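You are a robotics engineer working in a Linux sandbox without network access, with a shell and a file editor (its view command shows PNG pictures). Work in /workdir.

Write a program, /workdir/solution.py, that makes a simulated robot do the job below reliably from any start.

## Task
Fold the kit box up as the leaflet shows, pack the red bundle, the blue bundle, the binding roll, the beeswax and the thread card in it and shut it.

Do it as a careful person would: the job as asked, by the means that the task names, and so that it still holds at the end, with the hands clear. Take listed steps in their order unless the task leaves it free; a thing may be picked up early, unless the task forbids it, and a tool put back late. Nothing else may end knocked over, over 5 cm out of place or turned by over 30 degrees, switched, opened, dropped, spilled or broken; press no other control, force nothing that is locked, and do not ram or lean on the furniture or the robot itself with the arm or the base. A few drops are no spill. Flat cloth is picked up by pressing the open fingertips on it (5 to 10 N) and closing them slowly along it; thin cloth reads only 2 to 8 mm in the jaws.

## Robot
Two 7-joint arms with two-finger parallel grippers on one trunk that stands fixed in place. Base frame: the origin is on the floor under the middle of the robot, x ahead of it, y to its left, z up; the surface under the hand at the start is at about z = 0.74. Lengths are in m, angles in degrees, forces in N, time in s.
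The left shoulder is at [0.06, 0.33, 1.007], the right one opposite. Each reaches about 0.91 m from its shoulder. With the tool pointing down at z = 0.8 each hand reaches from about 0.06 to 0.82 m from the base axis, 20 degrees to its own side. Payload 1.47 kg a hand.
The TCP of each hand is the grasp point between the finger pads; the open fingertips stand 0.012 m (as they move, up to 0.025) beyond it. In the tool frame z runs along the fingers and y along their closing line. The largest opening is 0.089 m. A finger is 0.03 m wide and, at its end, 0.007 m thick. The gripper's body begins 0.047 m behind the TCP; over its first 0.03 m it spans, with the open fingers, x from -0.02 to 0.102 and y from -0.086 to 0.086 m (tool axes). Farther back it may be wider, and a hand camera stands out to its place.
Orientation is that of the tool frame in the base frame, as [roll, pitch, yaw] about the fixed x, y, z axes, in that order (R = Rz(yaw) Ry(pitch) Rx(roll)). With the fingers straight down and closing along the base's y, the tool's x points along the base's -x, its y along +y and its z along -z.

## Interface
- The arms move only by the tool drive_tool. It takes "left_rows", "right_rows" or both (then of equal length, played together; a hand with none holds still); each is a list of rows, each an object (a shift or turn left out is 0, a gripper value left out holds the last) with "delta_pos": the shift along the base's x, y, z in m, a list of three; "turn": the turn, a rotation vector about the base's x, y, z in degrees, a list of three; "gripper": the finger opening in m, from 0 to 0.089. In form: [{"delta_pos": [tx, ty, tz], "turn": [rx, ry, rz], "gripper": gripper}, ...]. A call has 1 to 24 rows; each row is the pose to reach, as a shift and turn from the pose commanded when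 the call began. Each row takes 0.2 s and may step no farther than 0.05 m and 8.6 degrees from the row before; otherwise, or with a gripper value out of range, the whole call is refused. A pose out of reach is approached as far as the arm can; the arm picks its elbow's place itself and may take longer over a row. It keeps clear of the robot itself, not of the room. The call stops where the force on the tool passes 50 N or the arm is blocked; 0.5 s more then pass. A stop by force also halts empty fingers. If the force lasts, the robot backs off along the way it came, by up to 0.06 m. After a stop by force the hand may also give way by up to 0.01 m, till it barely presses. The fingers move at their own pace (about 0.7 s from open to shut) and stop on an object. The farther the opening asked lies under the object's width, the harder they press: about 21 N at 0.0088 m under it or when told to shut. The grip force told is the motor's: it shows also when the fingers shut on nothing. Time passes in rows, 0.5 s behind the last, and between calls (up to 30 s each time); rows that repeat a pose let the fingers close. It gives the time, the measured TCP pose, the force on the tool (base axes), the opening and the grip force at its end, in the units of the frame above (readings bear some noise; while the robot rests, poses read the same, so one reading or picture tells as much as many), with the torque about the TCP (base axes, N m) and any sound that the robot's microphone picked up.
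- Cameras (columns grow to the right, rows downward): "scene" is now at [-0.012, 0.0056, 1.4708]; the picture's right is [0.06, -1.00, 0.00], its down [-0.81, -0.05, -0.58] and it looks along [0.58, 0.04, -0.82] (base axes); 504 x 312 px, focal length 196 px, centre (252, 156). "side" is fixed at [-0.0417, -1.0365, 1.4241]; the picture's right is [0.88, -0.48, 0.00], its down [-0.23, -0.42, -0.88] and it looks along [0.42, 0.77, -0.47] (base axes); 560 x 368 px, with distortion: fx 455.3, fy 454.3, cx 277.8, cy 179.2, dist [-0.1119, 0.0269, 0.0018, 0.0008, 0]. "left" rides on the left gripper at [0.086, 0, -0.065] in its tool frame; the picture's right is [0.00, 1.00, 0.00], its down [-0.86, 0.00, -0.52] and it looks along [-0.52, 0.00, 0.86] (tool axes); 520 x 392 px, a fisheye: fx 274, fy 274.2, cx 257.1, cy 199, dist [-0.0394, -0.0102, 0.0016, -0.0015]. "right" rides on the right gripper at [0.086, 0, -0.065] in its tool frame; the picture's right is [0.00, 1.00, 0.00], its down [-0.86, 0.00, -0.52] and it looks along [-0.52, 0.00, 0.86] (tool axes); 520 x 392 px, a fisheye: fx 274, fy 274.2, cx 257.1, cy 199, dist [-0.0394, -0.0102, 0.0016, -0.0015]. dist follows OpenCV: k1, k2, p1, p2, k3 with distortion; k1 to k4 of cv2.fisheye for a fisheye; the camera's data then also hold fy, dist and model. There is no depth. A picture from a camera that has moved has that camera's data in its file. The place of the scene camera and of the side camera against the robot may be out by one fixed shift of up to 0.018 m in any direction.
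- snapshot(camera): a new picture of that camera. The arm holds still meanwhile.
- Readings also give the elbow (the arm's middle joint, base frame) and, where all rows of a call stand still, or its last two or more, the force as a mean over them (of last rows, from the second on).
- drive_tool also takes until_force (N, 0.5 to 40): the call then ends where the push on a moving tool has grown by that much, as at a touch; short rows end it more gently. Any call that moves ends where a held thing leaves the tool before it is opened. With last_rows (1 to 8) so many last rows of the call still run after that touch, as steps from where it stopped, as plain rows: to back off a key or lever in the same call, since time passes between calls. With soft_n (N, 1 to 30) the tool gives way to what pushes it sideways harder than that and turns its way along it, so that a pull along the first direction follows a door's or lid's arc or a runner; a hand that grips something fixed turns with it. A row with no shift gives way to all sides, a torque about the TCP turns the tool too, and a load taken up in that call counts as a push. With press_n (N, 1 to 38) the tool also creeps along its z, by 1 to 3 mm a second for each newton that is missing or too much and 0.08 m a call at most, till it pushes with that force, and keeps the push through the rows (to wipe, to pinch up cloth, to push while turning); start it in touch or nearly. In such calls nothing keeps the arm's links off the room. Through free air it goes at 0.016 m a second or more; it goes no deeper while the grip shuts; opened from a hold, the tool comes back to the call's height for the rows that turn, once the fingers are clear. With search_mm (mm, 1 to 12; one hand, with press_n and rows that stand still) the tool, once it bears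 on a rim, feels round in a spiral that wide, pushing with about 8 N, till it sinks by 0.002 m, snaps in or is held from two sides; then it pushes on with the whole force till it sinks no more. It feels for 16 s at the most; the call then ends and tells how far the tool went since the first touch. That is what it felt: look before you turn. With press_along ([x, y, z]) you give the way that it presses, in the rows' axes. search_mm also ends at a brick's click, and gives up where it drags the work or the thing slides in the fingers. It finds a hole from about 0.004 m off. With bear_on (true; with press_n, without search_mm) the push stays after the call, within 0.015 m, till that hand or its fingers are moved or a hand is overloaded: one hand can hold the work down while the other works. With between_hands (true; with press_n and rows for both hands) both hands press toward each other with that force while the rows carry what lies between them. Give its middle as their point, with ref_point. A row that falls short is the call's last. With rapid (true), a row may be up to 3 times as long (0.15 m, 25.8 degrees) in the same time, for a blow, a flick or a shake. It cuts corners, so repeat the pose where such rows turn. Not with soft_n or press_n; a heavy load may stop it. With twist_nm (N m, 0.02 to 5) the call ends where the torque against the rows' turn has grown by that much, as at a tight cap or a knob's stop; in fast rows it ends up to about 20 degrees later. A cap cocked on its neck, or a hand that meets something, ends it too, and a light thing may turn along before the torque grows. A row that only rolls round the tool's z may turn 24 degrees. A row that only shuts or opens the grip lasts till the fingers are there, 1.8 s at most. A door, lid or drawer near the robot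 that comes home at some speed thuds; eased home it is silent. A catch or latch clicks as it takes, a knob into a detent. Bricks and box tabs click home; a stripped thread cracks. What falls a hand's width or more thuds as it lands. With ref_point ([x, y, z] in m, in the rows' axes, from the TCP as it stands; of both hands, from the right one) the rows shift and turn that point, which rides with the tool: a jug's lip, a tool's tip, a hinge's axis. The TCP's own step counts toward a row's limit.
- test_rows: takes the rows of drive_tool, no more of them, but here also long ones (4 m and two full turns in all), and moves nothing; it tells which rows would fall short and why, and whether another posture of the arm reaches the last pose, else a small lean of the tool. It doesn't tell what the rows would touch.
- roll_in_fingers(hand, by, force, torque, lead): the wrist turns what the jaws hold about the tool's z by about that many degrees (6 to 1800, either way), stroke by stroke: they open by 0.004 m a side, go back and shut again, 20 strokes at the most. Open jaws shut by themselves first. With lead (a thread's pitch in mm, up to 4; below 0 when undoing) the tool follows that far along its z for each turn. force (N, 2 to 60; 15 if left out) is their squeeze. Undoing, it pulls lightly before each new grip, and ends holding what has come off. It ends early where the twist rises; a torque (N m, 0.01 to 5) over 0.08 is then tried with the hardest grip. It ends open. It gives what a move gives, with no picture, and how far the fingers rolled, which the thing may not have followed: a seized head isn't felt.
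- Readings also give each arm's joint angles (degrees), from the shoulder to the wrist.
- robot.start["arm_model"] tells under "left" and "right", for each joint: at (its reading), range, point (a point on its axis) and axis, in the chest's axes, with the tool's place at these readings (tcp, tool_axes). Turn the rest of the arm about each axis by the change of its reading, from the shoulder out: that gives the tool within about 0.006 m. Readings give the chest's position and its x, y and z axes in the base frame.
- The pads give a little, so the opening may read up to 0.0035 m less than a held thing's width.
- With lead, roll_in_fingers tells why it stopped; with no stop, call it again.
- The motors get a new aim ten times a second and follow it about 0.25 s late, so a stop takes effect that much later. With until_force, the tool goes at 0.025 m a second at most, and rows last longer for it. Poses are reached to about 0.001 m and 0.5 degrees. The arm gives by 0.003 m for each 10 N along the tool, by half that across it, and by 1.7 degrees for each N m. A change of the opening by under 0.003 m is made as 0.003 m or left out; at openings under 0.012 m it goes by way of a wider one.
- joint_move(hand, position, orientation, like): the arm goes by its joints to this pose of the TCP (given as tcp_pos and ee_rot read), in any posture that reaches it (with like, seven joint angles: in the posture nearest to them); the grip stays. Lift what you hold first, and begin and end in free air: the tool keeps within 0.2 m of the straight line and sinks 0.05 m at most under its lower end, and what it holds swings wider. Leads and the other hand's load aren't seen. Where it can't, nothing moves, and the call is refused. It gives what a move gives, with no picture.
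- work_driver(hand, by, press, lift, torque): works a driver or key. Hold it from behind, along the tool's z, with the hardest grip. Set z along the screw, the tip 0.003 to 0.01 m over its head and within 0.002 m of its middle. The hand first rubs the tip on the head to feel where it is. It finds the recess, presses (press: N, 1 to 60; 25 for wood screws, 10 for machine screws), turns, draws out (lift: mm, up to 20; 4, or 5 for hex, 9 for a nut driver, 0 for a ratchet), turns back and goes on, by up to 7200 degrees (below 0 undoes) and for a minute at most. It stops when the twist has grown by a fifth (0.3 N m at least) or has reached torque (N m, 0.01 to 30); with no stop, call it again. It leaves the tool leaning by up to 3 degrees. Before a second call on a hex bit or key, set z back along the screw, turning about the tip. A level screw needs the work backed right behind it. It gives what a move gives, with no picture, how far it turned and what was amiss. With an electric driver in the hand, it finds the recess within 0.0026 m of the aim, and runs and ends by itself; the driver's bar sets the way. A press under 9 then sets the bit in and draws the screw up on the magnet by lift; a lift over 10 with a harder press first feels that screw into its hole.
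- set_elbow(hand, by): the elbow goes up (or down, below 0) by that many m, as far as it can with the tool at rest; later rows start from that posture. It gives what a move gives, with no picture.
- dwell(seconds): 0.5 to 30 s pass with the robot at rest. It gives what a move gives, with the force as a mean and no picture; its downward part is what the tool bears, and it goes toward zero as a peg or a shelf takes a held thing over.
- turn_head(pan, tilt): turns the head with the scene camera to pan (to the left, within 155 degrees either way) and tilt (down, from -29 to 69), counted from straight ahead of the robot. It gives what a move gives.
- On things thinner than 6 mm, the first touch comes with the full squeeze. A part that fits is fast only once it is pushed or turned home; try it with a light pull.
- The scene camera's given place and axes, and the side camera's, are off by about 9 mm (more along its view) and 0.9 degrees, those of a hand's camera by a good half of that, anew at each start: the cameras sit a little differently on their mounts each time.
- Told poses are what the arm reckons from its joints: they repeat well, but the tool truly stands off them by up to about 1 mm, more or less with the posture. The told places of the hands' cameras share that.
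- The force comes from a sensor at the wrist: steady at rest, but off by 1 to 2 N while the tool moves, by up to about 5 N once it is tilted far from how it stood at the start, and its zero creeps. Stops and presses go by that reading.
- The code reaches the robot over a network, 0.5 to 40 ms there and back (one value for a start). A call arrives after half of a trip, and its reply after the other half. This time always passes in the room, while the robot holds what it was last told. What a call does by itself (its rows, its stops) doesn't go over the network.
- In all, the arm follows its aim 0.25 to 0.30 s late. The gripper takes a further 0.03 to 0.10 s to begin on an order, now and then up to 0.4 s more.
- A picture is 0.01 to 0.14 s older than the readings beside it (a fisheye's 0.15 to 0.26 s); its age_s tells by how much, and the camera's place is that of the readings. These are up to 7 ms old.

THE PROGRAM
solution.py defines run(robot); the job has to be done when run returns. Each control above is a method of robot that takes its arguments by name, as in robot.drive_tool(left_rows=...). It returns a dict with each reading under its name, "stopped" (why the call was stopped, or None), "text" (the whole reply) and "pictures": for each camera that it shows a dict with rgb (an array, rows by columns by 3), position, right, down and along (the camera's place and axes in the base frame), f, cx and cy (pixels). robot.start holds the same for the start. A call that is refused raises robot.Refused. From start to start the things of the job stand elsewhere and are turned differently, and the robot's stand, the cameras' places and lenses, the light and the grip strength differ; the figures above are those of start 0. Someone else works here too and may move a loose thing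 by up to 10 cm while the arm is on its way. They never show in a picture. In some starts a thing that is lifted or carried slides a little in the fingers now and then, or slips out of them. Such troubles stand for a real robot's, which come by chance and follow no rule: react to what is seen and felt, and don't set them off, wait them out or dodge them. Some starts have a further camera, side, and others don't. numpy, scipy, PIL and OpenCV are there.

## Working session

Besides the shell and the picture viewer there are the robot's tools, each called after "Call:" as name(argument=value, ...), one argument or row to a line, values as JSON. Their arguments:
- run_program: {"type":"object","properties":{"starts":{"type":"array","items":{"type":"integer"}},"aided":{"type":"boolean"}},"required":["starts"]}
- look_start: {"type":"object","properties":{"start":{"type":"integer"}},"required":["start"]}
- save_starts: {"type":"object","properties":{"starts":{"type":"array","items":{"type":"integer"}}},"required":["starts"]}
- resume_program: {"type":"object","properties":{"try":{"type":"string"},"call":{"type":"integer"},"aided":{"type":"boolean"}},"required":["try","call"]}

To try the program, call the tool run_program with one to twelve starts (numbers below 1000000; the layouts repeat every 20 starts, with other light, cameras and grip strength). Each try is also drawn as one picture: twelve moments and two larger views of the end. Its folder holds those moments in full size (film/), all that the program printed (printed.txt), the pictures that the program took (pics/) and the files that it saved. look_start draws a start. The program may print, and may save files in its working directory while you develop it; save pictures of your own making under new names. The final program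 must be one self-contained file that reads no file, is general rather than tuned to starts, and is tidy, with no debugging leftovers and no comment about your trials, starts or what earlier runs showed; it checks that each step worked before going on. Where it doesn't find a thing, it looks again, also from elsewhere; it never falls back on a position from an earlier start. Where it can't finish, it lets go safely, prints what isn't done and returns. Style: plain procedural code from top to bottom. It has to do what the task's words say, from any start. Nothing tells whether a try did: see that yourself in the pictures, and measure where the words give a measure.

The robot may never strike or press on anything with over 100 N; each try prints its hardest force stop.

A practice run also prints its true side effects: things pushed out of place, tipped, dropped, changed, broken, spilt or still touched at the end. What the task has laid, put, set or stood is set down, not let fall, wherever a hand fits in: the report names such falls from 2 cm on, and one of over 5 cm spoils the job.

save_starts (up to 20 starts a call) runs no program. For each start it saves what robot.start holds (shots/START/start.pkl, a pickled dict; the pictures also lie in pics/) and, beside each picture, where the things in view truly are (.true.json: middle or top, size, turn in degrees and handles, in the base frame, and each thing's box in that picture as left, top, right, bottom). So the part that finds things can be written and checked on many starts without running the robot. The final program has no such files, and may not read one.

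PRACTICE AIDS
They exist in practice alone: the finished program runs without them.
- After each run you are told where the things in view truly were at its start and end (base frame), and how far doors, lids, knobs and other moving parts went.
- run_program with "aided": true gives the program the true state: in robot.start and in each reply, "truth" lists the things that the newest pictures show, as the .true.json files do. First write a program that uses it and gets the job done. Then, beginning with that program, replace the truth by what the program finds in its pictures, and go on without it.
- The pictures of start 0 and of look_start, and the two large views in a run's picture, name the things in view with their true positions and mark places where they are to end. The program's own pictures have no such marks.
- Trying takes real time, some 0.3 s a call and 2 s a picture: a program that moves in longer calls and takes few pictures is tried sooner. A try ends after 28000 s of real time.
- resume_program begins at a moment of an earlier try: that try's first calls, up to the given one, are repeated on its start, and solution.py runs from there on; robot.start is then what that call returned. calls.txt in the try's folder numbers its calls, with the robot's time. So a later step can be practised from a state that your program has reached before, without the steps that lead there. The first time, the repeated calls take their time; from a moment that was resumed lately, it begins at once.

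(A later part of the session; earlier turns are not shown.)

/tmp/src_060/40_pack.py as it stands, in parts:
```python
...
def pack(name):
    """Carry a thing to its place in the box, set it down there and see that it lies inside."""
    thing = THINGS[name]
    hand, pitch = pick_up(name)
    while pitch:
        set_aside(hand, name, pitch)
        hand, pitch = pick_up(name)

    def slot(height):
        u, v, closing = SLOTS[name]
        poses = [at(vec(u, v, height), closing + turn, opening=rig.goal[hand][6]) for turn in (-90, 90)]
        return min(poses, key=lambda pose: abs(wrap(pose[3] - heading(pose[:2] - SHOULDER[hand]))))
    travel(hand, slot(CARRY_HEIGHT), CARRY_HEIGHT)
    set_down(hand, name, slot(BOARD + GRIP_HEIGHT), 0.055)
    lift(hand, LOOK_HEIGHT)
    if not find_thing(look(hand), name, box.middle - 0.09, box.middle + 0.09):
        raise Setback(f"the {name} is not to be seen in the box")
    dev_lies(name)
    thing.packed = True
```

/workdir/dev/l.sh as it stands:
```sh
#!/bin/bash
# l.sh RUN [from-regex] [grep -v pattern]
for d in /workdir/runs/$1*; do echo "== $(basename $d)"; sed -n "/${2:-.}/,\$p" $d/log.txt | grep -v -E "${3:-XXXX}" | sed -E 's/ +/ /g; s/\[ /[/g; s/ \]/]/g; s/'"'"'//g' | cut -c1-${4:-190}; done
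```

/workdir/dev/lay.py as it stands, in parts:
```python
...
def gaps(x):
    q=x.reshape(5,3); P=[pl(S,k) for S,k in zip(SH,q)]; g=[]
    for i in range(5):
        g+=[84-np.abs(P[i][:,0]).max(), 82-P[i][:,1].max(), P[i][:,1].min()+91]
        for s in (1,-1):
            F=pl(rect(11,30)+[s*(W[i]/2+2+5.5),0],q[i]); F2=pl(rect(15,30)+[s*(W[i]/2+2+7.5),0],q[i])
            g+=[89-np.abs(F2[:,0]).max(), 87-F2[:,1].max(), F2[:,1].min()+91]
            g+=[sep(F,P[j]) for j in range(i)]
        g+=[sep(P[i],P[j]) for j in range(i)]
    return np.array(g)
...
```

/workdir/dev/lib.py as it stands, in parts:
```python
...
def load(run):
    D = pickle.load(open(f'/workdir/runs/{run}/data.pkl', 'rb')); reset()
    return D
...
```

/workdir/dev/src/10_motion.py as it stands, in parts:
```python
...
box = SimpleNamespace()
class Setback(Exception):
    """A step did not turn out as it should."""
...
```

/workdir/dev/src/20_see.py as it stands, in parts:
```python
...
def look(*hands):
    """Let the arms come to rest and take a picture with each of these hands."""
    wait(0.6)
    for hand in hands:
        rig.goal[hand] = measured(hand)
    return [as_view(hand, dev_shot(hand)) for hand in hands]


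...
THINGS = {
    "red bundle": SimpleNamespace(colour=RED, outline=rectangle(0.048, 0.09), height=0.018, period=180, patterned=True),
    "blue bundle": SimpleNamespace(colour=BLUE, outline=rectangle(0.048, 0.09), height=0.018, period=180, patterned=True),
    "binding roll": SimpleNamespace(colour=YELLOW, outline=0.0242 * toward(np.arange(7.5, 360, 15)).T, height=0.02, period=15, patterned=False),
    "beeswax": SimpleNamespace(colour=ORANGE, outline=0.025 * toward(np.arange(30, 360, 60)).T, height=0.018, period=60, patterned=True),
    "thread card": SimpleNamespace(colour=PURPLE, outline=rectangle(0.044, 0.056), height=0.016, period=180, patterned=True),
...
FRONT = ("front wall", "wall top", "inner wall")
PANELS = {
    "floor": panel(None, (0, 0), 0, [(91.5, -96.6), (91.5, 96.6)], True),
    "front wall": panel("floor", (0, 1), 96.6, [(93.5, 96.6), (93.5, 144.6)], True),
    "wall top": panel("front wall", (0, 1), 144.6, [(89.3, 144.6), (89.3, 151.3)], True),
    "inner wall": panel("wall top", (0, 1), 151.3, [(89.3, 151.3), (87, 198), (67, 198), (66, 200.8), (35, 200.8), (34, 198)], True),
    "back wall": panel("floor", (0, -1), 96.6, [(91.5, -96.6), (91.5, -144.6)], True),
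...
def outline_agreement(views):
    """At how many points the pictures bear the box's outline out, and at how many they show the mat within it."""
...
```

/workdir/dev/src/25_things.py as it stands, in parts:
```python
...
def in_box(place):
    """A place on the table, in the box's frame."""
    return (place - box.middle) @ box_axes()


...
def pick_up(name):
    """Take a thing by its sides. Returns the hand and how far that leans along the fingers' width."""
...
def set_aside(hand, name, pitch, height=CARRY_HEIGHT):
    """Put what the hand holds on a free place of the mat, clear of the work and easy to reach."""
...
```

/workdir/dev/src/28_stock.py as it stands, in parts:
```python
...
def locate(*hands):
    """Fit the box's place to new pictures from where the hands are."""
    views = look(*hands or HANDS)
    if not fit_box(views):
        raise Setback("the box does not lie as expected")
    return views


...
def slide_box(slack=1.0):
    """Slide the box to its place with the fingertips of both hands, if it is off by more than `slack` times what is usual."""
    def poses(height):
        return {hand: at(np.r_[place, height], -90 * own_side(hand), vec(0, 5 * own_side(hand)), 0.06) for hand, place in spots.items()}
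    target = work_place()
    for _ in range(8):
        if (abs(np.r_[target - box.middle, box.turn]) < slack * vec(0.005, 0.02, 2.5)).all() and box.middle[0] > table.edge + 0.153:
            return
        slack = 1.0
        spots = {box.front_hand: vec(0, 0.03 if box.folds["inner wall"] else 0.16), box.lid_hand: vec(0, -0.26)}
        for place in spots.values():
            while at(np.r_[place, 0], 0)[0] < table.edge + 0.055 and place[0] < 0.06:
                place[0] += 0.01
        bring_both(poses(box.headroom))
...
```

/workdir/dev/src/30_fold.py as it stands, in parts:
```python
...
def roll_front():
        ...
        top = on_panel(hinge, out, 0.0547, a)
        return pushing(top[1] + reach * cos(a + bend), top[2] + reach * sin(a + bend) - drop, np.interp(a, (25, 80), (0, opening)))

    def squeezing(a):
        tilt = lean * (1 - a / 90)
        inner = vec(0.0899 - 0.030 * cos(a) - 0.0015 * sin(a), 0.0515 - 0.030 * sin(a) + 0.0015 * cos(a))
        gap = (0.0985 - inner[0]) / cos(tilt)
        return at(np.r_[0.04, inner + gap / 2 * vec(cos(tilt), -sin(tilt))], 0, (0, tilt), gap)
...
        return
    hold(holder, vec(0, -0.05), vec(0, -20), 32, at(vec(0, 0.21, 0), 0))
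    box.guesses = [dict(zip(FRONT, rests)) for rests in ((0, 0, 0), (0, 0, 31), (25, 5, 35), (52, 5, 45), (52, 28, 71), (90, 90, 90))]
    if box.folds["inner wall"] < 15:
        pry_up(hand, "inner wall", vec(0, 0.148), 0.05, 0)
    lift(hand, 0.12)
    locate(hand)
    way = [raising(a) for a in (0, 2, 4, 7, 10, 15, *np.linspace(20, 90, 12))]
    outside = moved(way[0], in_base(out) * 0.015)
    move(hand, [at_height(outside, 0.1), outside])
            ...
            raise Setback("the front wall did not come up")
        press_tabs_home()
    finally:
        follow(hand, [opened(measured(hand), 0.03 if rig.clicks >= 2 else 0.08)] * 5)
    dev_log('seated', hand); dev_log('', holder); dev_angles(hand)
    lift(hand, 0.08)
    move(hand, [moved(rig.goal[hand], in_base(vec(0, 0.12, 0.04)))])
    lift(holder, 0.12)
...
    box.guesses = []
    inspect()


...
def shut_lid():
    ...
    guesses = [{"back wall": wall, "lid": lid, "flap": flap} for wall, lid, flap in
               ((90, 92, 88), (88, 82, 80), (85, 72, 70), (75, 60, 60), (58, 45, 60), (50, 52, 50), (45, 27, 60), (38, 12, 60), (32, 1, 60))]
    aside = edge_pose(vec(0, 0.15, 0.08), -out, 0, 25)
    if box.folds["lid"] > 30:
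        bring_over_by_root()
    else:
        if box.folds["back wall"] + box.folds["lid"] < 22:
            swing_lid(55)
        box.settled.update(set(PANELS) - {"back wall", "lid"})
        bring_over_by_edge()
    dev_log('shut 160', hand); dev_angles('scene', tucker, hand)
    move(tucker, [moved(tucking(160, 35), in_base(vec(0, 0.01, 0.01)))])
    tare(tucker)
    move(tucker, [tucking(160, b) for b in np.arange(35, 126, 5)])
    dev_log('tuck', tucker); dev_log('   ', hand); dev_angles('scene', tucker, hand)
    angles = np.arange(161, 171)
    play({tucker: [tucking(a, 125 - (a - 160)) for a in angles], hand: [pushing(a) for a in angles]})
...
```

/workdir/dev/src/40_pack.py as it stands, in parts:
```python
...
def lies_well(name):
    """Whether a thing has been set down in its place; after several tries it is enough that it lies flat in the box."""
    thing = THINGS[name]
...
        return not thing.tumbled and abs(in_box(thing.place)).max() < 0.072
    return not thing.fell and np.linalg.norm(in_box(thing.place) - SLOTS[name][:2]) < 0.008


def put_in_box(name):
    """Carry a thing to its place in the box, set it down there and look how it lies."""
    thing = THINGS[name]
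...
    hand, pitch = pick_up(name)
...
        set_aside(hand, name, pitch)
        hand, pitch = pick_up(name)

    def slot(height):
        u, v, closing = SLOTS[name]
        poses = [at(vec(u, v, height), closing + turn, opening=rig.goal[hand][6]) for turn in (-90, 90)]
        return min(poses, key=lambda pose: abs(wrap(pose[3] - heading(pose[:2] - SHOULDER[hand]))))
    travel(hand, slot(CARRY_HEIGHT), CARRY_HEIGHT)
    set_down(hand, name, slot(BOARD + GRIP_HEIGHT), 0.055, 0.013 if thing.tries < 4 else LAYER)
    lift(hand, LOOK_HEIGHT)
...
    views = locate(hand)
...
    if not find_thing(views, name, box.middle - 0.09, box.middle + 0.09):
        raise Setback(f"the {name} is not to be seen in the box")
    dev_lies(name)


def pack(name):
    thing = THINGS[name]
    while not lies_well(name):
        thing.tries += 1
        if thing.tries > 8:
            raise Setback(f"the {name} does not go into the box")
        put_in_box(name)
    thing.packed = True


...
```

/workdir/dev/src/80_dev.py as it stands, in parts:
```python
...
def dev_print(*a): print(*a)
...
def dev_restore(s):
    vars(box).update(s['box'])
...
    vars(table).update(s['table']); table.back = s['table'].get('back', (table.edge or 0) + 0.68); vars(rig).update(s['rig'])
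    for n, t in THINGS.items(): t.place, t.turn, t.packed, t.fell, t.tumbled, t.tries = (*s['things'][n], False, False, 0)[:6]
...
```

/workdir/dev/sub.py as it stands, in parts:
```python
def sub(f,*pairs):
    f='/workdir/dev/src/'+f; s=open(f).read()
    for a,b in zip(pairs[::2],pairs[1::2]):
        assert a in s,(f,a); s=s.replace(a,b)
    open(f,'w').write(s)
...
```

Call:
resume_program(
  try="053_start80",
  call=769,
  aided=true,
)

```text
start 80: the program ran to its end; ended at 1813 s after 473 calls; force stops 0; side effects: none; picture: runs/061_start80/film.png
truly, at the start (base frame, m): kit box middle [0.439, 0.138, 0.741], turned 154.0 degrees; red bundle middle [0.43, 0.472, 0.749], turned 112.0 degrees; kit box inside top [0.439, 0.137, 0.743], turned 154.0 degrees; blue bundle middle [0.671, 0.326, 0.749], turned -91.0 degrees; binding roll middle [0.53, -0.173, 0.75], turned -59.0 degrees; beeswax middle [0.395, -0.43, 0.749], turned 24.0 degrees; thread card middle [0.744, -0.265, 0.748], turned -120.0 degrees; kit box front wall middle [0.492, 0.247, 0.741], turned to -0.0 degrees (shut 90.0, open 0.0); kit box wall top middle [0.504, 0.272, 0.741], turned to -0.0 degrees (shut 90.0, open 0.0); kit box inner wall middle [0.515, 0.296, 0.741], turned to 0.0 degrees (shut 90.0, open 0.0); kit box right front ear middle [0.389, 0.299, 0.741], turned to -0.0 degrees (shut 90.0, open 0.0); kit box left front ear middle [0.597, 0.198, 0.741], turned to -0.0 degrees (shut 90.0, open 0.0); kit box right side middle [0.335, 0.189, 0.741], turned to 0.0 degrees (shut 90.0, open 0.0); kit box left side middle [0.544, 0.088, 0.741], turned to 0.0 degrees (shut 90.0, open 0.0); kit box left lid wing middle [0.431, -0.123, 0.741], turned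 to 0.0 degrees (shut 90.0, open 0.0); kit box lid middle [0.337, -0.075, 0.741], turned to 0.0 degrees (shut 90.0, open 0.0)
truly, at the end (base frame, m): kit box middle [0.478, 0.094, 0.741], turned 180.0 degrees; red bundle middle [0.524, 0.053, 0.752], turned 90.0 degrees; kit box inside top [0.478, 0.092, 0.743], turned 180.0 degrees; blue bundle middle [0.454, 0.089, 0.761], turned 0.0 degrees; binding roll middle [0.437, 0.035, 0.753], turned -161.0 degrees; beeswax middle [0.521, 0.143, 0.752], turned 0.0 degrees; thread card middle [0.438, 0.154, 0.753], turned 180.0 degrees; kit box lid middle [0.478, 0.087, 0.79], turned to 92.2 degrees (shut 90.0, open 0.0); kit box left lid wing middle [0.565, 0.09, 0.771], turned to 87.6 degrees (shut 90.0, open 0.0); kit box wall top middle [0.478, 0.188, 0.79], turned to 86.0 degrees (shut 90.0, open 0.0); kit box left side middle [0.569, 0.094, 0.766], turned to 89.1 degrees (shut 90.0, open 0.0); kit box lid flap middle [0.478, 0.179, 0.771], turned to 87.4 degrees (shut 90.0, open 0.0); kit box left back ear middle [0.542, 0.0, 0.766], turned to 89.4 degrees (shut 90.0, open 0.0); kit box inner wall middle [0.478, 0.184, 0.766], turned to 93.1 degrees (shut 90.0, open 0.0); kit box front wall middle [0.478, 0.191, 0.766], turned to 89.4 degrees (shut 90.0, open 0.0); kit box back wall middle [0.477, -0.004, 0.766], turned to 87.4 degrees (shut 90.0, open 0.0)
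truly, parts that move: kit box front wall turns from 90 (shut) to 0 (open) degrees: -0 at the start, -0 to 90.5 on the way, 89.4 at the end; kit box wall top turns from 90 (shut) to 0 (open) degrees: -0 at the start, -0 to 86.2 on the way, 86 at the end; kit box inner wall turns from 90 (shut) to 0 (open) degrees: 0 at the start, 0 to 93.1 on the way, 93.1 at the end; kit box right front ear turns from 90 (shut) to 0 (open) degrees: -0 at the start, -0 to 89.6 on the way, 89.6 at the end; kit box left front ear turns from 90 (shut) to 0 (open) degrees: -0 at the start, -0 to 90.4 on the way, 89.6 at the end; kit box right side turns from 90 (shut) to 0 (open) degrees: 0 at the start, 0 to 89.1 on the way, 89.1 at the end; kit box left side turns from 90 (shut) to 0 (open) degrees: 0 at the start, 0 to 89.1 on the way, 89.1 at the end; kit box left lid wing turns from 90 (shut) to 0 (open) degrees: 0 at the start, 0 to 87.6 on the way, 87.6 at the end
```

```bash
cd /workdir && dev/l.sh 061 . "^ +at \[|^ *true|left the tool" 150 | awk '!/spot#/ || /TUMB|NO|tilt/' | head -90
```

```text
== 061_start80
10 packing the red bundle t=1147.3 real=0
 gripped t=1163.9 l [-47.8 382.8 4.5] F [-0.3 0.1 -0.5] 0.048 
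 slip t=1164.9 l [-47.4 383.1 69.6] F [-0.2 -0.1 -0.4] 0.0384 
packing the red bundle: the red bundle slipped out of the fingers
 fit#4 350/5 0.30px at [0.472 0.089] 0.4 err [-0.5 1.1] 0.4 fw=89(89) bw=0(3) l=-0(-3) f=58(60) fs=90(89) fw=86(86) ns=91(89) nw=100(98) {wall top: 86
 gripped t=1203.4 l [-42.8 385.4 5.1] F [-0.1 -0. 0.] 0.0384 
 slid t=1216.8 l [-38.7 384.6 8.9] F [-0. -0.1 -0.1] 0.0 
 fit#9 342/6 0.27px at [0.472 0.089] 0.5 err [-0.6 0.8] 0.5 fw=89(89) bw=-1(3) l=1(-3) f=58(60) fs=90(89) fw=86(86) ns=91(89) nw=99(98) 
packing the red bundle: the fingers missed the red bundle
 fit#13 367/3 0.47px at [0.472 0.09] 0.4 err [-0.8 1.7] 0.4 fw=91(89) bw=-0(3) l=1(-3) f=56(60) fs=90(89) fw=86(86) ns=91(89) nw=99(98) 
 gripped t=1268.7 l [-126.9 334.2 4.9] F [0. 0.1 0.1] 0.048 
 set t=1281.3 l [44.7 -41.1 8.1] F [-0.7 -0. 1.] 0.048 
 agreement 148 0
 lies off slot [0.5 -0.] 0.752
11 packing the blue bundle t=1285.8 real=145
 gripped t=1297.7 l [200.7 305.5 5.2] F [-0.1 -0. 0.2] 0.048 
packing the blue bundle: test drop of the blue bundle
 fit#20 367/11 0.46px at [0.473 0.091] 0.3 err [0.3 2.7] 0.3 fw=92(89) bw=1(3) l=-0(-3) f=54(60) fs=90(89) fw=86(86) ns=90(89) nw=100(98) 
 spot#20 blue bundle 1.23 [0.489 0.21] err [-5. 2.] -8 tilt 48 z 0.779 
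 spot#21 blue bundle 1.08 [0.491 0.218] err [-3. 10.] -13 tilt 48 z 0.779 
 touched [0.025 0.0433] t=1346.7 l [20.1 130.7 53.1] F [0.2 -0.1 -0.2] 0.0 
 slid t=1349.9 l [46.2 173.5 23.8] F [0.3 -0.1 0.4] 0.0 
 fit#25 398/6 0.50px at [0.474 0.091] 0.1 err [-0.2 2.5] 0.1 fw=92(89) bw=0(3) l=1(-3) f=53(60) fs=90(89) fw=87(86) ns=91(89) nw=99(98) 
 spot#25 blue bundle 1.40 [0.497 0.23] err [-2. 2.] -2 tilt 34 z 0.773 
packing the blue bundle: the fingers missed the blue bundle
 fit#29 401/2 0.49px at [0.474 0.091] 0.0 err [-0. 3.1] 0.0 fw=93(89) bw=-0(3) l=2(-3) f=53(60) fs=90(89) fw=87(86) ns=91(89) nw=100(98) 
 spot#29 blue bundle 1.40 [0.497 0.23] err [-2. 2.] -2 tilt 34 z 0.773 
 spot#30 blue bundle 1.23 [0.493 0.233] err [-6. 5.] -7 tilt 34 z 0.773 
 gripped t=1398.2 l [19. 142.1 4.8] F [-0. -0.1 -0.2] 0.0499 
 set t=1411.3 l [-32.6 -8.3 5.1] F [0.2 0.2 0.4] 0.0496 
 agreement 136 1
 spot#31 blue bundle 1.45 [0.445 0.084] err [-6. 1.1] 2 tilt 12 z 0.761 
 lies off slot [10. -0.1] 0.761
12 packing the binding roll t=1415.8 real=303
 gripped t=1433.2 r [58.7 -453.1 4.5] F [-0.1 0.4 0.] 0.0472 
packing the binding roll: test drop of the binding roll
 fit#36 404/2 0.51px at [0.474 0.092] 0.0 err [0.2 3.6] 0.0 fw=93(89) bw=0(3) l=1(-3) f=50(60) fs=90(89) fw=87(86) ns=90(89) nw=100(98) 
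 spot#36 blue bundle 1.54 [0.448 0.081] err [-2.8 -2.4] -2 tilt 12 z 0.761 
 spot#36 binding roll 1.22 [0.336 0.122] err [0. 1.] -4 tilt 180 z 0.75 
 spot#37 binding roll 1.36 [0.335 0.122] err [-1. 1.] -4 tilt 180 z 0.75 
 gripped t=1477.2 l [-139.1 30. 4.9] F [-0. 0.1 -0.2] 0.0477 
 set t=1489.1 l [-39.5 -62.2 7.2] F [-0.3 0.3 0.1] 0.0477 
 agreement 116 0
 spot#38 binding roll 1.17 [0.434 0.031] err [-0.8 1.6] -4 tilt 180 z 0.753 
 lies off slot [0.8 -0.6] 0.753
13 packing the beeswax t=1493.7 real=391
 gripped t=1507.9 r [-80.5 -520.9 4.6] F [-0. -0. -0.1] 0.0435 
 slip t=1510.3 r [-45.7 -384.2 69.6] F [-0. 0. -0.3] 0.0328 
packing the beeswax: the beeswax slipped out of the fingers
 fit#43 422/5 0.51px at [0.475 0.091] 0.0 err [-0.2 3.8] 0.0 fw=93(89) bw=0(3) l=1(-3) f=52(60) fs=91(89) fw=87(86) ns=90(89) nw=100(98) 
 spot#43 blue bundle 1.50 [0.449 0.08] err [-3.2 -3.2] -2 tilt 12 z 0.761 
 spot#43 binding roll 1.05 [0.431 0.032] err [-4.2 2.8] -4 tilt 180 z 0.753 
 gripped t=1547.7 r [-66.3 -464.5 5.3] F [-0.2 0.2 -0.2] 0.0432 
 set t=1560.9 r [42.5 46.8 6.2] F [-0.2 -0.6 0.5] 0.0432 
 agreement 115 2
 lies off slot [1.2 1.1] 0.752
14 packing the thread card t=1565.5 real=473
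 gripped t=1580.2 r [270. -356.9 8.5] F [0.1 0.3 1.2] 0.0435 
packing the thread card: test drop of the thread card
 fit#50 416/3 0.49px at [0.475 0.093] 0.5 err [-0.3 4.] 0.5 fw=93(89) bw=-2(2) l=3(-3) f=51(60) fs=90(89) fw=87(85) ns=90(89) nw=100(98) 
 spot#50 blue bundle 1.44 [0.449 0.082] err [-3.3 -2.] -3 tilt 12 z 0.761 
 spot#50 binding roll 1.01 [0.432 0.034] err [-3.3 4.] -5 tilt 180 z 0.753 
 spot#50 thread card 1.73 [0.514 -0.143] err [-1. 0.] 0 tilt 179 z 0.752 
 spot#51 thread card 1.74 [0.516 -0.144] err [1. -1.] 0 tilt 179 z 0.752 
 gripped t=1623.8 r [41. -236.9 6.] F [0.3 0.1 -0.1] 0.044 
 set t=1635.8 r [-37.9 51.4 3.1] F [-0.3 -0.6 2.4] 0.044 
 agreement 53 58
packing the thread card: the box has shifted
 fit#56 418/4 0.49px at [0.475 0.093] 0.4 err [-0.5 3.6] 0.4 fw=93(89) bw=-1(2) l=2(-3) f=52(60) fs=90(89) fw=87(85) ns=91(89) nw=100(98) 
 spot#56 blue bundle 1.42 [0.449 0.081] err [-3.5 -4.4] -3 tilt 12 z 0.761 
 spot#56 binding roll 1.03 [0.432 0.035] err [-4.5 4.6] -5 tilt 180 z 0.753 
 spot#56 thread card 1.42 [0.436 0.135] err [-1. -9.] -5 tilt 180 z 0.751 
 spot#57 thread card 1.51 [0.436 0.138] err [-1. -6.] -3 tilt 180 z 0.751 
 gripped t=1671.0 l [-37.9 46.2 5.6] F [-0.1 0.1 0.2] 0.0451 
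 set t=1681.4 l [-38.8 50.5 5.8] F [-0. -0.2 0.] 0.044 
 agreement 96 0
 spot#58 thread card 1.50 [0.435 0.143] err [-0.5 -6.4] -3 tilt 180 z 0.751 
 lies off slot [-0.1 5.7] 0.751
15 checking the contents t=1685.9 real=610
 spot#60 blue bundle 1.39 [0.451 0.086] err [-1.5 0.6] 1 tilt 12 z 0.761 
 spot#60 binding roll 1.22 [0.433 0.028] err [-3.5 -2.4] -5 tilt 180 z 0.753 
 spot#60 thread card 1.01 [0.436 0.139] err [0.5 -10.4] -2 tilt 180 z 0.751 
16 shutting the lid t=1694.2 real=619
 fit#62 282/9 0.79px at [0.474 0.093] 0.5 err [-1.1 3.7] 0.5 
 grip t=1709.6 r [0.6 -330.2 14.2] F [-0.2 -5.6 2.4] 0.0029 
 raise t=1725.4 r [1. -87.1 242.3] F [3.7 -1.1 -0.] 0.0032 
 lowered t=1728.3 r [-1.1 -223.9 201.8] F [0.6 -2.9 4.5] 0.0032 
 fit#66 934/4 0.51px at [0.477 0.091] -0.2 err [-0.2 1.4] -0.2 fw=90(89) bw=30(33) l=2(-1) f=44(60) fs=91(89) fw=86(85) ns=89(89) nw=97(98) {flap: 60.
 fit#68 521/0 0.76px at [0.477 0.091] -0.4 err [0.3 0.9] -0.4 
```

```bash
cd /workdir && python3 - <<'E'
exec(open('dev/sub.py').read())
sub('40_pack.py', '''    views = look(hand)
    right, wrong = outline_agreement(views)
    dev_print('   agreement', right, wrong)
    if wrong > 0.5 * right:
        raise Setback("the box has shifted")
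''', '''    before = box.middle, box.turn
    views = locate(hand)
    if np.linalg.norm(box.middle - before[0]) < 0.006:
        box.middle, box.turn = before
''',
'''    while pitch:
        set_aside(hand, name, pitch)
''', '''    while pitch or askew:
        askew = False
        set_aside(hand, name, pitch)
''',
'''    thing = THINGS[name]
    hand, pitch = pick_up(name)
''', '''    thing = THINGS[name]
    askew = thing.fell and 0.06 < abs(in_box(thing.place)).max() < 0.15
    hand, pitch = pick_up(name)
''',
"after three tries it is enough", "after several tries it is enough", "if thing.tries >= 3:", "if thing.tries >= 4:", "0.013 if thing.tries < 3 else", "0.013 if thing.tries < 4 else", "thing.tries > 6", "thing.tries > 8")
sub('30_fold.py', """    box.folds.update(dict.fromkeys(FRONT, 90.0))
    box.hidden.update(FRONT[1:])
""", """    box.folds.update(dict.fromkeys(locked, 89.5))
    box.settled.update(locked)
""", """    if "wall top" in box.hidden:
        return
""", """    locked = [name for name in PANELS if name in FRONT or name.endswith(" side")]
    if "wall top" in box.settled:
        return
""", "box.hidden.update(set(PANELS)", "box.settled.update(set(PANELS)")
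sub('28_stock.py', "box.hidden", "box.settled")
sub('50_run.py', "box.hidden", "box.settled", "range(5)", "range(8)")
sub('80_dev.py', "    vars(box).update(s['box']);", """    vars(box).update(s['box'])
    if 'hidden' in s['box'] and 'wall top' in box.hidden:
        box.settled = box.hidden | {'front wall', 'far side', 'near side'}; box.folds.update(dict.fromkeys(('front wall', 'far side', 'near side'), 89.5))
   """)
E
dev/droptest.sh 053_start83 10 15 '{"red bundle": (0.085, -0.04, 0), "blue bundle": (-0.03, 0.08, 0), "binding roll": (-0.083, 0.05, 0), "beeswax": (0.05, -0.02, 90), "thread card": (-0.04, 0.022, 0)}'
```

```text
time 828.1 ['546 828.1 s dwell']
```

Call:
resume_program(
  try="053_start83",
  call=546,
  aided=true,
)

```text
start 83: the program ran to its end; ended at 1663 s after 743 calls; force stops 1, the hardest at 50 N; side effects: none; picture: runs/062_start83/film.png
truly, at the start (base frame, m): kit box middle [0.403, 0.081, 0.741], turned 179.0 degrees; red bundle middle [0.421, 0.422, 0.749], turned -9.0 degrees; kit box inside top [0.403, 0.08, 0.743], turned 179.0 degrees; blue bundle middle [0.439, 0.321, 0.749], turned 22.0 degrees; binding roll middle [0.597, -0.494, 0.75], turned 24.0 degrees; beeswax middle [0.319, -0.338, 0.749], turned -94.0 degrees; thread card middle [0.418, -0.518, 0.748], turned 160.0 degrees; kit box left side middle [0.519, 0.079, 0.741], turned to 0.0 degrees (shut 90.0, open 0.0); kit box left front ear middle [0.521, 0.202, 0.741], turned to -0.0 degrees (shut 90.0, open 0.0); kit box left back ear middle [0.516, -0.041, 0.741], turned to 0.0 degrees (shut 90.0, open 0.0); kit box leaflet middle [0.774, 0.048, 0.873], turned -90.0 degrees; kit box front wall middle [0.405, 0.202, 0.741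], turned to -0.0 degrees (shut 90.0, open 0.0); kit box wall top middle [0.406, 0.23, 0.741], turned to -0.0 degrees (shut 90.0, open 0.0); kit box back wall middle [0.401, -0.039, 0.741], turned to -0.0 degrees (shut 90.0, open 0.0); kit box inner wall middle [0.406, 0.256, 0.741], turned to 0.0 degrees (shut 90.0, open 0.0); kit box lid flap middle [0.397, -0.266, 0.741], turned to 0.0 degrees (shut 90.0, open 0.0)
truly, at the end (base frame, m): kit box middle [0.396, 0.078, 0.741], turned -178.0 degrees; red bundle middle [0.463, 0.04, 0.752], turned -88.0 degrees; kit box inside top [0.396, 0.076, 0.743], turned -178.0 degrees; blue bundle middle [0.367, 0.118, 0.752], turned -88.0 degrees; binding roll middle [0.586, -0.586, 0.75], turned 19.0 degrees; beeswax middle [0.293, -0.41, 0.749], turned -89.0 degrees; thread card middle [0.418, -0.518, 0.748], turned 160.0 degrees; kit box left side middle [0.488, 0.081, 0.766], turned to 89.8 degrees (shut 90.0, open 0.0); kit box left back ear middle [0.464, -0.014, 0.766], turned to 89.2 degrees (shut 90.0, open 0.0); kit box wall top middle [0.393, 0.171, 0.79], turned to 86.3 degrees (shut 90.0, open 0.0); kit box left front ear middle [0.455, 0.173, 0.766], turned to 89.6 degrees (shut 90.0, open 0.0); kit box inner wall middle [0.393, 0.167, 0.766], turned to 92.8 degrees (shut 90.0, open 0.0); kit box front wall middle [0.393, 0.174, 0.766], turned to 89.4 degrees (shut 90.0, open 0.0); kit box back wall middle [0.401, -0.043, 0.742], turned to 0.3 degrees (shut 90.0, open 0.0); kit box right back ear middle [0.335, -0.019, 0.766], turned to 88.0 degrees (shut 90.0, open 0.0); kit box right side middle [0.305, 0.074, 0.766], turned to 89.2 degrees (shut 90.0, open 0.0)
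truly, parts that move: kit box left side turns from 90 (shut) to 0 (open) degrees: 0 at the start, 0 to 140.9 on the way, 89.8 at the end; kit box left front ear turns from 90 (shut) to 0 (open) degrees: -0 at the start, -13.4 to 151.5 on the way, 89.6 at the end; kit box left back ear turns from 90 (shut) to 0 (open) degrees: 0 at the start, -13.3 to 153.1 on the way, 89.2 at the end; kit box front wall turns from 90 (shut) to 0 (open) degrees: -0 at the start, -0 to 90.6 on the way, 89.4 at the end; kit box wall top turns from 90 (shut) to 0 (open) degrees: -0 at the start, -0.1 to 87.7 on the way, 86.3 at the end; kit box back wall turns from 90 (shut) to 0 (open) degrees: -0 at the start, -13.7 to 83.5 on the way, 0.3 at the end; kit box inner wall turns from 90 (shut) to 0 (open) degrees: 0 at the start, 0 to 123.8 on the way, 92.8 at the end; kit box lid flap turns from 90 (shut) to 0 (open) degrees: 0 at the start, 0 to 104.9 on the way, 58.2 at the end
```

```bash
cd /workdir && dev/l.sh 062 . "^ +at \[|^ *true|left the tool" 110 | awk '!/spot#/ || /TUMB|NO|tilt [0-9][0-9]? /' | sed -E 's/ bw=.*//' | head -90
```

```text
== 062_start83
10 packing the red bundle t=828.1 real=0
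 gripped t=845.6 l [-43.5 330.8 5.1] F [-0. 0.2 -0.4] 0.0481 
packing the red bundle: test drop of the red bundle
 fit#4 277/3 0.50px at [0.467 0.091] 1.5 err [0.5 0.] -0.5
 spot#4 red bundle 0.90 [0.551 0.054] err [5. 2.] -15 tilt 90 z 0.767 NO
 spot#4 red bundle TUMBLED 1.26 [0.544 0.047] err [-2. -5.] -1 tilt 90 z 0.767 
 spot#5 red bundle 0.80 [0.553 0.056] err [7. 4.] -11 tilt 90 z 0.767 NO
 spot#5 red bundle TUMBLED 1.56 [0.547 0.063] err [1. 11.] 1 tilt 90 z 0.767 
 spot#6 red bundle 0.84 [0.552 0.053] err [6. 1.] -11 tilt 90 z 0.767 NO
 spot#6 red bundle TUMBLED 1.55 [0.547 0.062] err [1. 10.] 1 tilt 90 z 0.767 
 touched [-0.0676 0.0181] t=891.9 l [75.7 -30.6 50.6] F [0.1 -0.2 0.2] 0.0 
 slid t=896.0 l [7.6 -10.2 28.8] F [-0.2 -0.1 0.1] 0.0 
 fit#10 302/3 0.50px at [0.467 0.093] 1.7 err [0.4 -0.3] -0.3
 gripped t=931.8 l [56.9 -34.3 4.5] F [-0.1 0.1 -0.7] 0.0507 
 set t=942.9 l [-36.3 299.1 3.2] F [-0.8 0.1 2.2] 0.0507 
 gripped t=955.8 l [-41.4 297.4 5.4] F [-0.4 -0.1 -0.1] 0.0507 
 set t=967.7 l [44.7 -41.2 2.] F [-0.3 -0.1 1.] 0.0507 
 fit#13 172/4 0.51px at [0.444 0.087] 1.9 err [0.4 1.1] -0.1 
 lies off slot [21.2 -1.3] 0.752
 gripped t=981.9 l [66. -37.3 4.6] F [0.3 0.1 -0.8] 0.0507 
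 set t=991.5 l [43.9 -41.2 2.2] F [-0.2 -0. 0.3] 0.0507 
 fit#15 171/0 0.49px at [0.42 0.083] 1.9 err [1. 1.1] -0.1 
 lies off slot [20.7 -1.3] 0.752
 gripped t=1005.8 l [67.2 -37.4 4.2] F [0.3 -0. -1.1] 0.0512 
 set t=1015.2 l [45.2 -41. 3.] F [0.2 0.1 1.6] 0.0507 
 fit#17 170/0 0.50px at [0.397 0.079] 1.9 err [0. 1.1] -0.1 {back wall: 1.5}
 lies off slot [21.6 -0.3] 0.752
11 packing the blue bundle t=1019.8 real=263
 gripped t=1031.9 l [173.1 305.6 4.3] F [-0. -0. -0.5] 0.0481 
packing the blue bundle: test drop of the blue bundle
 fit#22 266/6 0.50px at [0.397 0.078] 1.7 err [-0.4 -0.2] -0.3
 spot#22 blue bundle 1.31 [0.343 0.152] err [-21. 1.] 30 tilt 53 z 0.785 
 spot#23 blue bundle 1.10 [0.359 0.211] err [-5. 60.] 0 tilt 53 z 0.785 
 spot#24 blue bundle 1.17 [0.327 0.146] err [-37. -5.] -9 tilt 53 z 0.785 
 spot#25 blue bundle 1.18 [0.358 0.164] err [-6. 13.] 2 tilt 53 z 0.785 
 spot#26 blue bundle 1.11 [0.372 0.21] err [8. 59.] 0 tilt 53 z 0.785 
 spot#27 blue bundle 1.21 [0.324 0.149] err [-40. -2.] -27 tilt 53 z 0.785 
 spot#28 blue bundle 1.12 [0.353 0.196] err [-11. 45.] 0 tilt 53 z 0.785 
 spot#29 blue bundle 1.18 [0.332 0.15] err [-32. -1.] -36 tilt 53 z 0.785 
 spot#30 blue bundle 1.14 [0.347 0.202] err [-17. 51.] 0 tilt 53 z 0.785 
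 spot#31 blue bundle 1.13 [0.335 0.148] err [-29. -3.] -36 tilt 53 z 0.785 
 spot#32 blue bundle 1.14 [0.345 0.202] err [-19. 51.] 0 tilt 53 z 0.785 
packing the blue bundle: there is no way to grip the blue bundle
 fit#36 271/10 0.51px at [0.397 0.078] 1.8 err [-0.3 0.3] -0.2
 spot#36 blue bundle 1.30 [0.342 0.153] err [-22. 2.] 30 tilt 53 z 0.785 
 spot#37 blue bundle 1.10 [0.362 0.212] err [-2. 61.] 0 tilt 53 z 0.785 
 spot#38 blue bundle 1.23 [0.328 0.146] err [-36. -5.] -9 tilt 53 z 0.785 
 spot#39 blue bundle 1.23 [0.358 0.164] err [-6. 13.] 2 tilt 53 z 0.785 
 spot#40 blue bundle 1.10 [0.371 0.21] err [7. 59.] 0 tilt 53 z 0.785 
 spot#41 blue bundle 1.19 [0.324 0.148] err [-40. -3.] -27 tilt 53 z 0.785 
 spot#42 blue bundle 1.13 [0.348 0.197] err [-16. 46.] 0 tilt 53 z 0.785 
 spot#43 blue bundle 1.16 [0.334 0.149] err [-30. -2.] -39 tilt 53 z 0.785 
 spot#44 blue bundle 1.13 [0.345 0.203] err [-19. 52.] 0 tilt 53 z 0.785 
 spot#45 blue bundle 1.14 [0.334 0.151] err [-30. 0.] -40 tilt 53 z 0.785 
 spot#46 blue bundle 1.13 [0.345 0.202] err [-19. 51.] 0 tilt 53 z 0.785 
packing the blue bundle: there is no way to grip the blue bundle
 fit#50 263/5 0.50px at [0.397 0.078] 1.8 err [-0.2 0.2] -0.2
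 spot#50 blue bundle 1.32 [0.343 0.152] err [-21. 1.] 30 tilt 53 z 0.785 
 spot#51 blue bundle 1.09 [0.351 0.211] err [-13. 60.] 2 tilt 53 z 0.785 
 spot#52 blue bundle 1.21 [0.332 0.145] err [-32. -6.] -8 tilt 53 z 0.785 
 spot#53 blue bundle 1.17 [0.356 0.164] err [-8. 13.] 6 tilt 53 z 0.785 
 spot#54 blue bundle 1.10 [0.371 0.21] err [7. 59.] 0 tilt 53 z 0.785 
 spot#55 blue bundle 1.22 [0.321 0.148] err [-43. -3.] -11 tilt 53 z 0.785 
 spot#56 blue bundle 1.21 [0.359 0.165] err [-5. 14.] 2 tilt 53 z 0.785 
 spot#57 blue bundle 1.16 [0.378 0.225] err [14. 74.] 0 tilt 53 z 0.785 
 spot#58 blue bundle 1.22 [0.317 0.141] err [-47. -10.] -2 tilt 53 z 0.785 
 spot#59 blue bundle 1.32 [0.361 0.163] err [-3. 12.] 2 tilt 53 z 0.785 
 spot#60 blue bundle 1.10 [0.365 0.211] err [1. 60.] 0 tilt 53 z 0.785 
packing the blue bundle: there is no way to grip the blue bundle
 fit#64 273/10 0.50px at [0.396 0.078] 1.8 err [-0.5 0.2] -0.2
 spot#64 blue bundle 1.31 [0.342 0.153] err [-22. 2.] 30 tilt 53 z 0.785 
 spot#65 blue bundle 1.03 [0.356 0.161] err [-8. 10.] 13 tilt 53 z 0.785 
 spot#66 blue bundle 1.00 [0.356 0.16] err [-8. 9.] 13 tilt 53 z 0.785 
 touched [0.0181 -0.0676] t=1271.6 l [-36.4 78.2 67.2] F [0.1 -0. -0.5] 0.0 
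 slid t=1275.8 l [-21. 10.8 33.3] F [0.2 0.1 -0.2] 0.0 
 fit#70 287/0 0.51px at [0.396 0.078] 1.8 err [0.5 0.2] -0.2
packing the blue bundle: the fingers missed the blue bundle
 fit#74 300/0 0.56px at [0.396 0.079] 1.8 err [0.3 0.7] -0.2
12 packing the binding roll t=1306.1 real=674
 !! 1314.3 stopped in row 9 (right hand): the force on the tool passed its limit at 50 N (the readings are fro
packing the binding roll: the right hand stopped short (stopped in row 9 (right hand): the force on the tool p
 fit#78 320/0 0.50px at [0.397 0.078] 1.8 err [0.7 0.4] -0.2
 spot#78 binding roll 0.67 [0.926 -0.114] err [334. 417.] 3 NO
 spot#82 binding roll 0.62 [0.926 -0.25] err [334. 281.] 3 NO
 spot#86 binding roll 0.55 [0.556 -0.33] err [-30. 256.] -4 NO
 spot#90 binding roll 0.70 [0.92 -0.006] err [334. 580.] -4 NO
packing the binding roll: not to be found: binding roll
 fit#94 345/1 0.51px at [0.396 0.078] 1.9 err [0.5 0.4] -0.1
 spot#94 binding roll 0.71 [0.925 -0.113] err [339. 473.] -4 NO
```

```bash
cd /workdir && grep -n "1314.3" runs/062_start83/log.txt | cut -c1-400; python3 - <<'E'
import pickle, numpy as np
from PIL import Image
D=pickle.load(open('/workdir/runs/062_start83/data.pkl','rb'))
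d=D['data']
print(d[78]['state']['table'])
for i in (11,12,13,14,15,16,17,74,75,76,77,78):
    t={x['name']:x for x in d[i]['truth'] or []}
    print(i,d[i]['time'],d[i]['hand'],t.get('red bundle'), t.get('binding roll',{}).get('centre'))
for j in D['joints']:
    if 1303<j[0]<1316: print(j[0], np.round(j[3],2))
W,H=520,392
im=Image.new('RGB',(W*3,H*2))
for k,i in enumerate((11,12,13,14,72,76)):
    im.paste(Image.fromarray(d[i]['view']['rgb'].astype('uint8')),((k%3)*W,(k//3)*H))
im.save('pics/v.png')
E
```

```text
130:   !! 1314.3 stopped in row 9 (right hand): the force on the tool passed its limit at 50 N (the readings are from []
132:      at ['<lambda>:1542', 'pack:1457', 'put_in_box:1429', 'pick_up:855', 'look_closely:799', 'travel:1644', 'travel:739', 'move:206'] 1314.3
{'top': np.float64(0.7397984626692184), 'edge': np.float64(0.2520000000000001), 'leaflet': namespace(place=array([0.7735, 0.05  ]), turn=0.0), 'right': np.float64(-0.6999999999999997), 'left': np.float64(0.6680000000000015), 'back': np.float64(0.9320000000000002)}
11 921.2 left {'name': 'red bundle', 'centre': [0.524, 0.055, 0.752], 'size': [0.09, 0.048, 0.018], 'yaw': -88.0, 'tilt': 180, 'foot_top_z': [0.743, 0.761]} [0.597, -0.494, 0.75]
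12 949.6 left {'name': 'red bundle', 'centre': [0.424, 0.39, 0.757], 'size': [0.09, 0.048, 0.018], 'yaw': 9.0, 'tilt': 178, 'foot_top_z': [0.746, 0.768]} [0.597, -0.494, 0.75]
13 972.3 left {'name': 'red bundle', 'centre': [0.511, 0.047, 0.752], 'size': [0.09, 0.048, 0.018], 'yaw': -88.0, 'tilt': 180, 'foot_top_z': [0.743, 0.761]} [0.597, -0.494, 0.75]
14 975.7 left {'name': 'red bundle', 'centre': [0.511, 0.047, 0.752], 'size': [0.09, 0.048, 0.018], 'yaw': -88.0, 'tilt': 180, 'foot_top_z': [0.743, 0.761]} [0.597, -0.494, 0.75]
15 996.1 left {'name': 'red bundle', 'centre': [0.486, 0.043, 0.752], 'size': [0.09, 0.048, 0.018], 'yaw': -88.0, 'tilt': 180, 'foot_top_z': [0.743, 0.761]} [0.597, -0.494, 0.75]
16 999.5 left {'name': 'red bundle', 'centre': [0.486, 0.043, 0.752], 'size': [0.09, 0.048, 0.018], 'yaw': -88.0, 'tilt': 180, 'foot_top_z': [0.743, 0.761]} [0.597, -0.494, 0.75]
17 1019.8 left {'name': 'red bundle', 'centre': [0.464, 0.04, 0.752], 'size': [0.09, 0.048, 0.018], 'yaw': -88.0, 'tilt': 180, 'foot_top_z': [0.743, 0.761]} [0.597, -0.494, 0.75]
74 1306.1 right {'name': 'red bundle', 'centre': [0.463, 0.04, 0.752], 'size': [0.09, 0.048, 0.018], 'yaw': -88.0, 'tilt': 180, 'foot_top_z': [0.743, 0.761]} [0.597, -0.494, 0.75]
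75 1325.1 left {'name': 'red bundle', 'centre': [0.463, 0.04, 0.752], 'size': [0.09, 0.048, 0.018], 'yaw': -88.0, 'tilt': 180, 'foot_top_z': [0.743, 0.761]} [0.592, -0.531, 0.75]
76 1325.1 right {'name': 'red bundle', 'centre': [0.463, 0.04, 0.752], 'size': [0.09, 0.048, 0.018], 'yaw': -88.0, 'tilt': 180, 'foot_top_z': [0.743, 0.761]} [0.592, -0.531, 0.75]
77 1328.2 left {'name': 'red bundle', 'centre': [0.463, 0.04, 0.752], 'size': [0.09, 0.048, 0.018], 'yaw': -88.0, 'tilt': 180, 'foot_top_z': [0.743, 0.761]} [0.592, -0.531, 0.75]
78 1328.2 right {'name': 'red bundle', 'centre': [0.463, 0.04, 0.752], 'size': [0.09, 0.048, 0.018], 'yaw': -88.0, 'tilt': 180, 'foot_top_z': [0.743, 0.761]} [0.592, -0.531, 0.75]
1305.0 [ 3.160e+01  5.000e-01 -7.600e+00  1.078e+02  7.900e+00  6.860e+01
 -6.860e+01  1.100e-01 -3.100e-01  1.300e+00  5.000e-01 -1.000e-01
  1.020e+00]
1311.3 [ 3.160e+01  4.000e-01 -7.600e+00  1.081e+02  7.900e+00  6.840e+01
 -6.860e+01  1.100e-01 -3.100e-01  1.300e+00  5.000e-01 -1.000e-01
  1.020e+00]
1312.1 [ 3.160e+01  4.000e-01 -7.600e+00  1.081e+02  7.900e+00  6.840e+01
 -6.860e+01  1.100e-01 -3.100e-01  1.300e+00  5.000e-01 -1.000e-01
  1.020e+00]
1314.3 [ 20.7    2.7  -16.7  113.8    5.5   62.8  -41.5    0.13  -0.32   1.3
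   0.54  -0.28   0.97]
1315.6 [ 20.6    2.7  -16.7  113.8    5.5   62.9  -41.5    0.13  -0.32   1.3
   0.54  -0.28   0.97]
```

View /workdir/pics/v.png

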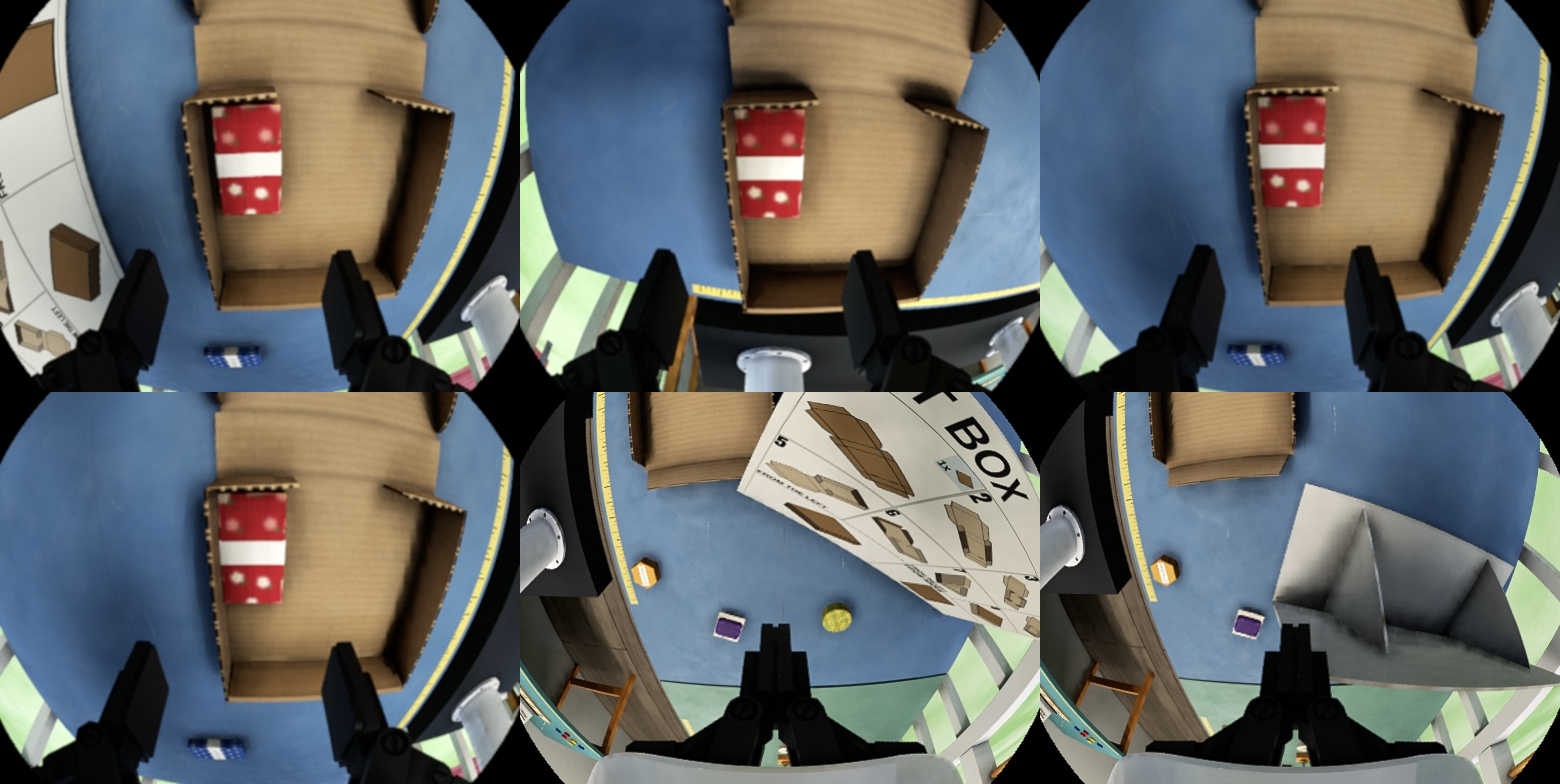

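```bash
cd /workdir && cat > dev/leaf.py <<'E'
import pickle, numpy as np, glob, sys
for pat in sys.argv[1:]:
  for r in sorted(glob.glob(f'/workdir/runs/{pat}*')):
    try: D=pickle.load(open(r+'/data.pkl','rb'))
    except Exception: continue
    out=[];last=None;tl=0
    for i,d in enumerate(D['data']):
        t={x['name']:x for x in d['truth'] or []}.get('kit box leaflet')
        if t:
            v=np.r_[t['centre'],t['yaw']/1000]; tl=d['time']
            if last is None or abs(v-last).max()>0.0015: out.append((i,d['time'],t['centre'],t['yaw'],t.get('tilt')))
            last=v
    print(r.split('/')[-1], 'seen till',tl, 'STILL' if len(out)==1 else out[:6])
E
python3 dev/leaf.py 062 053 061 04[6-9] 05[0-2]
```

```text
062_start83 seen till 1648.9 [(18, 1025.7, [0.678, -0.31, 0.873], -29.0, 0), (75, 1325.1, [0.69, -0.432, 0.873], -15.0, 0), (83, 1352.2, [0.674, -0.473, 0.873], -5.0, 0)]
053_start80 seen till 1305.9 [(10, 42.6, [0.77, 0.034, 0.873], -90.0, 0), (74, 638.9, [0.773, 0.035, 0.873], -89.0, 0)]
053_start81 seen till 900.3 STILL
053_start83 seen till 538.6 [(24, 132.0, [0.774, 0.048, 0.873], -90.0, 0), (67, 538.6, [0.777, 0.049, 0.873], -89.0, 0)]
053_start84 seen till 963.5 STILL
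053_start86 seen till 923.5 STILL
053_start87 seen till 920.4 STILL
053_start90 seen till 129.4 STILL
053_start91 seen till 900.2 STILL
053_start93 seen till 0 []
053_start94 seen till 992.7 STILL
053_start95 seen till 931.3 STILL
053_start96 seen till 971.5 [(0, 4.1, [0.679, -0.078, 0.873], -91.0, 0), (53, 516.5, [0.682, -0.077, 0.873], -91.0, 0)]
061_start80 seen till 1571.7 STILL
046_start60 seen till 804.4 STILL
046_start61 seen till 0 []
046_start62 seen till 987.3 STILL
046_start65 seen till 925.0 STILL
046_start68 seen till 818.8 STILL
046_start72 seen till 531.1 STILL
046_start74 seen till 1086.3 STILL
046_start76 seen till 389.6 STILL
050_start68 seen till 0 []
051_start74 seen till 0 []
052_start72 seen till 0 []
```

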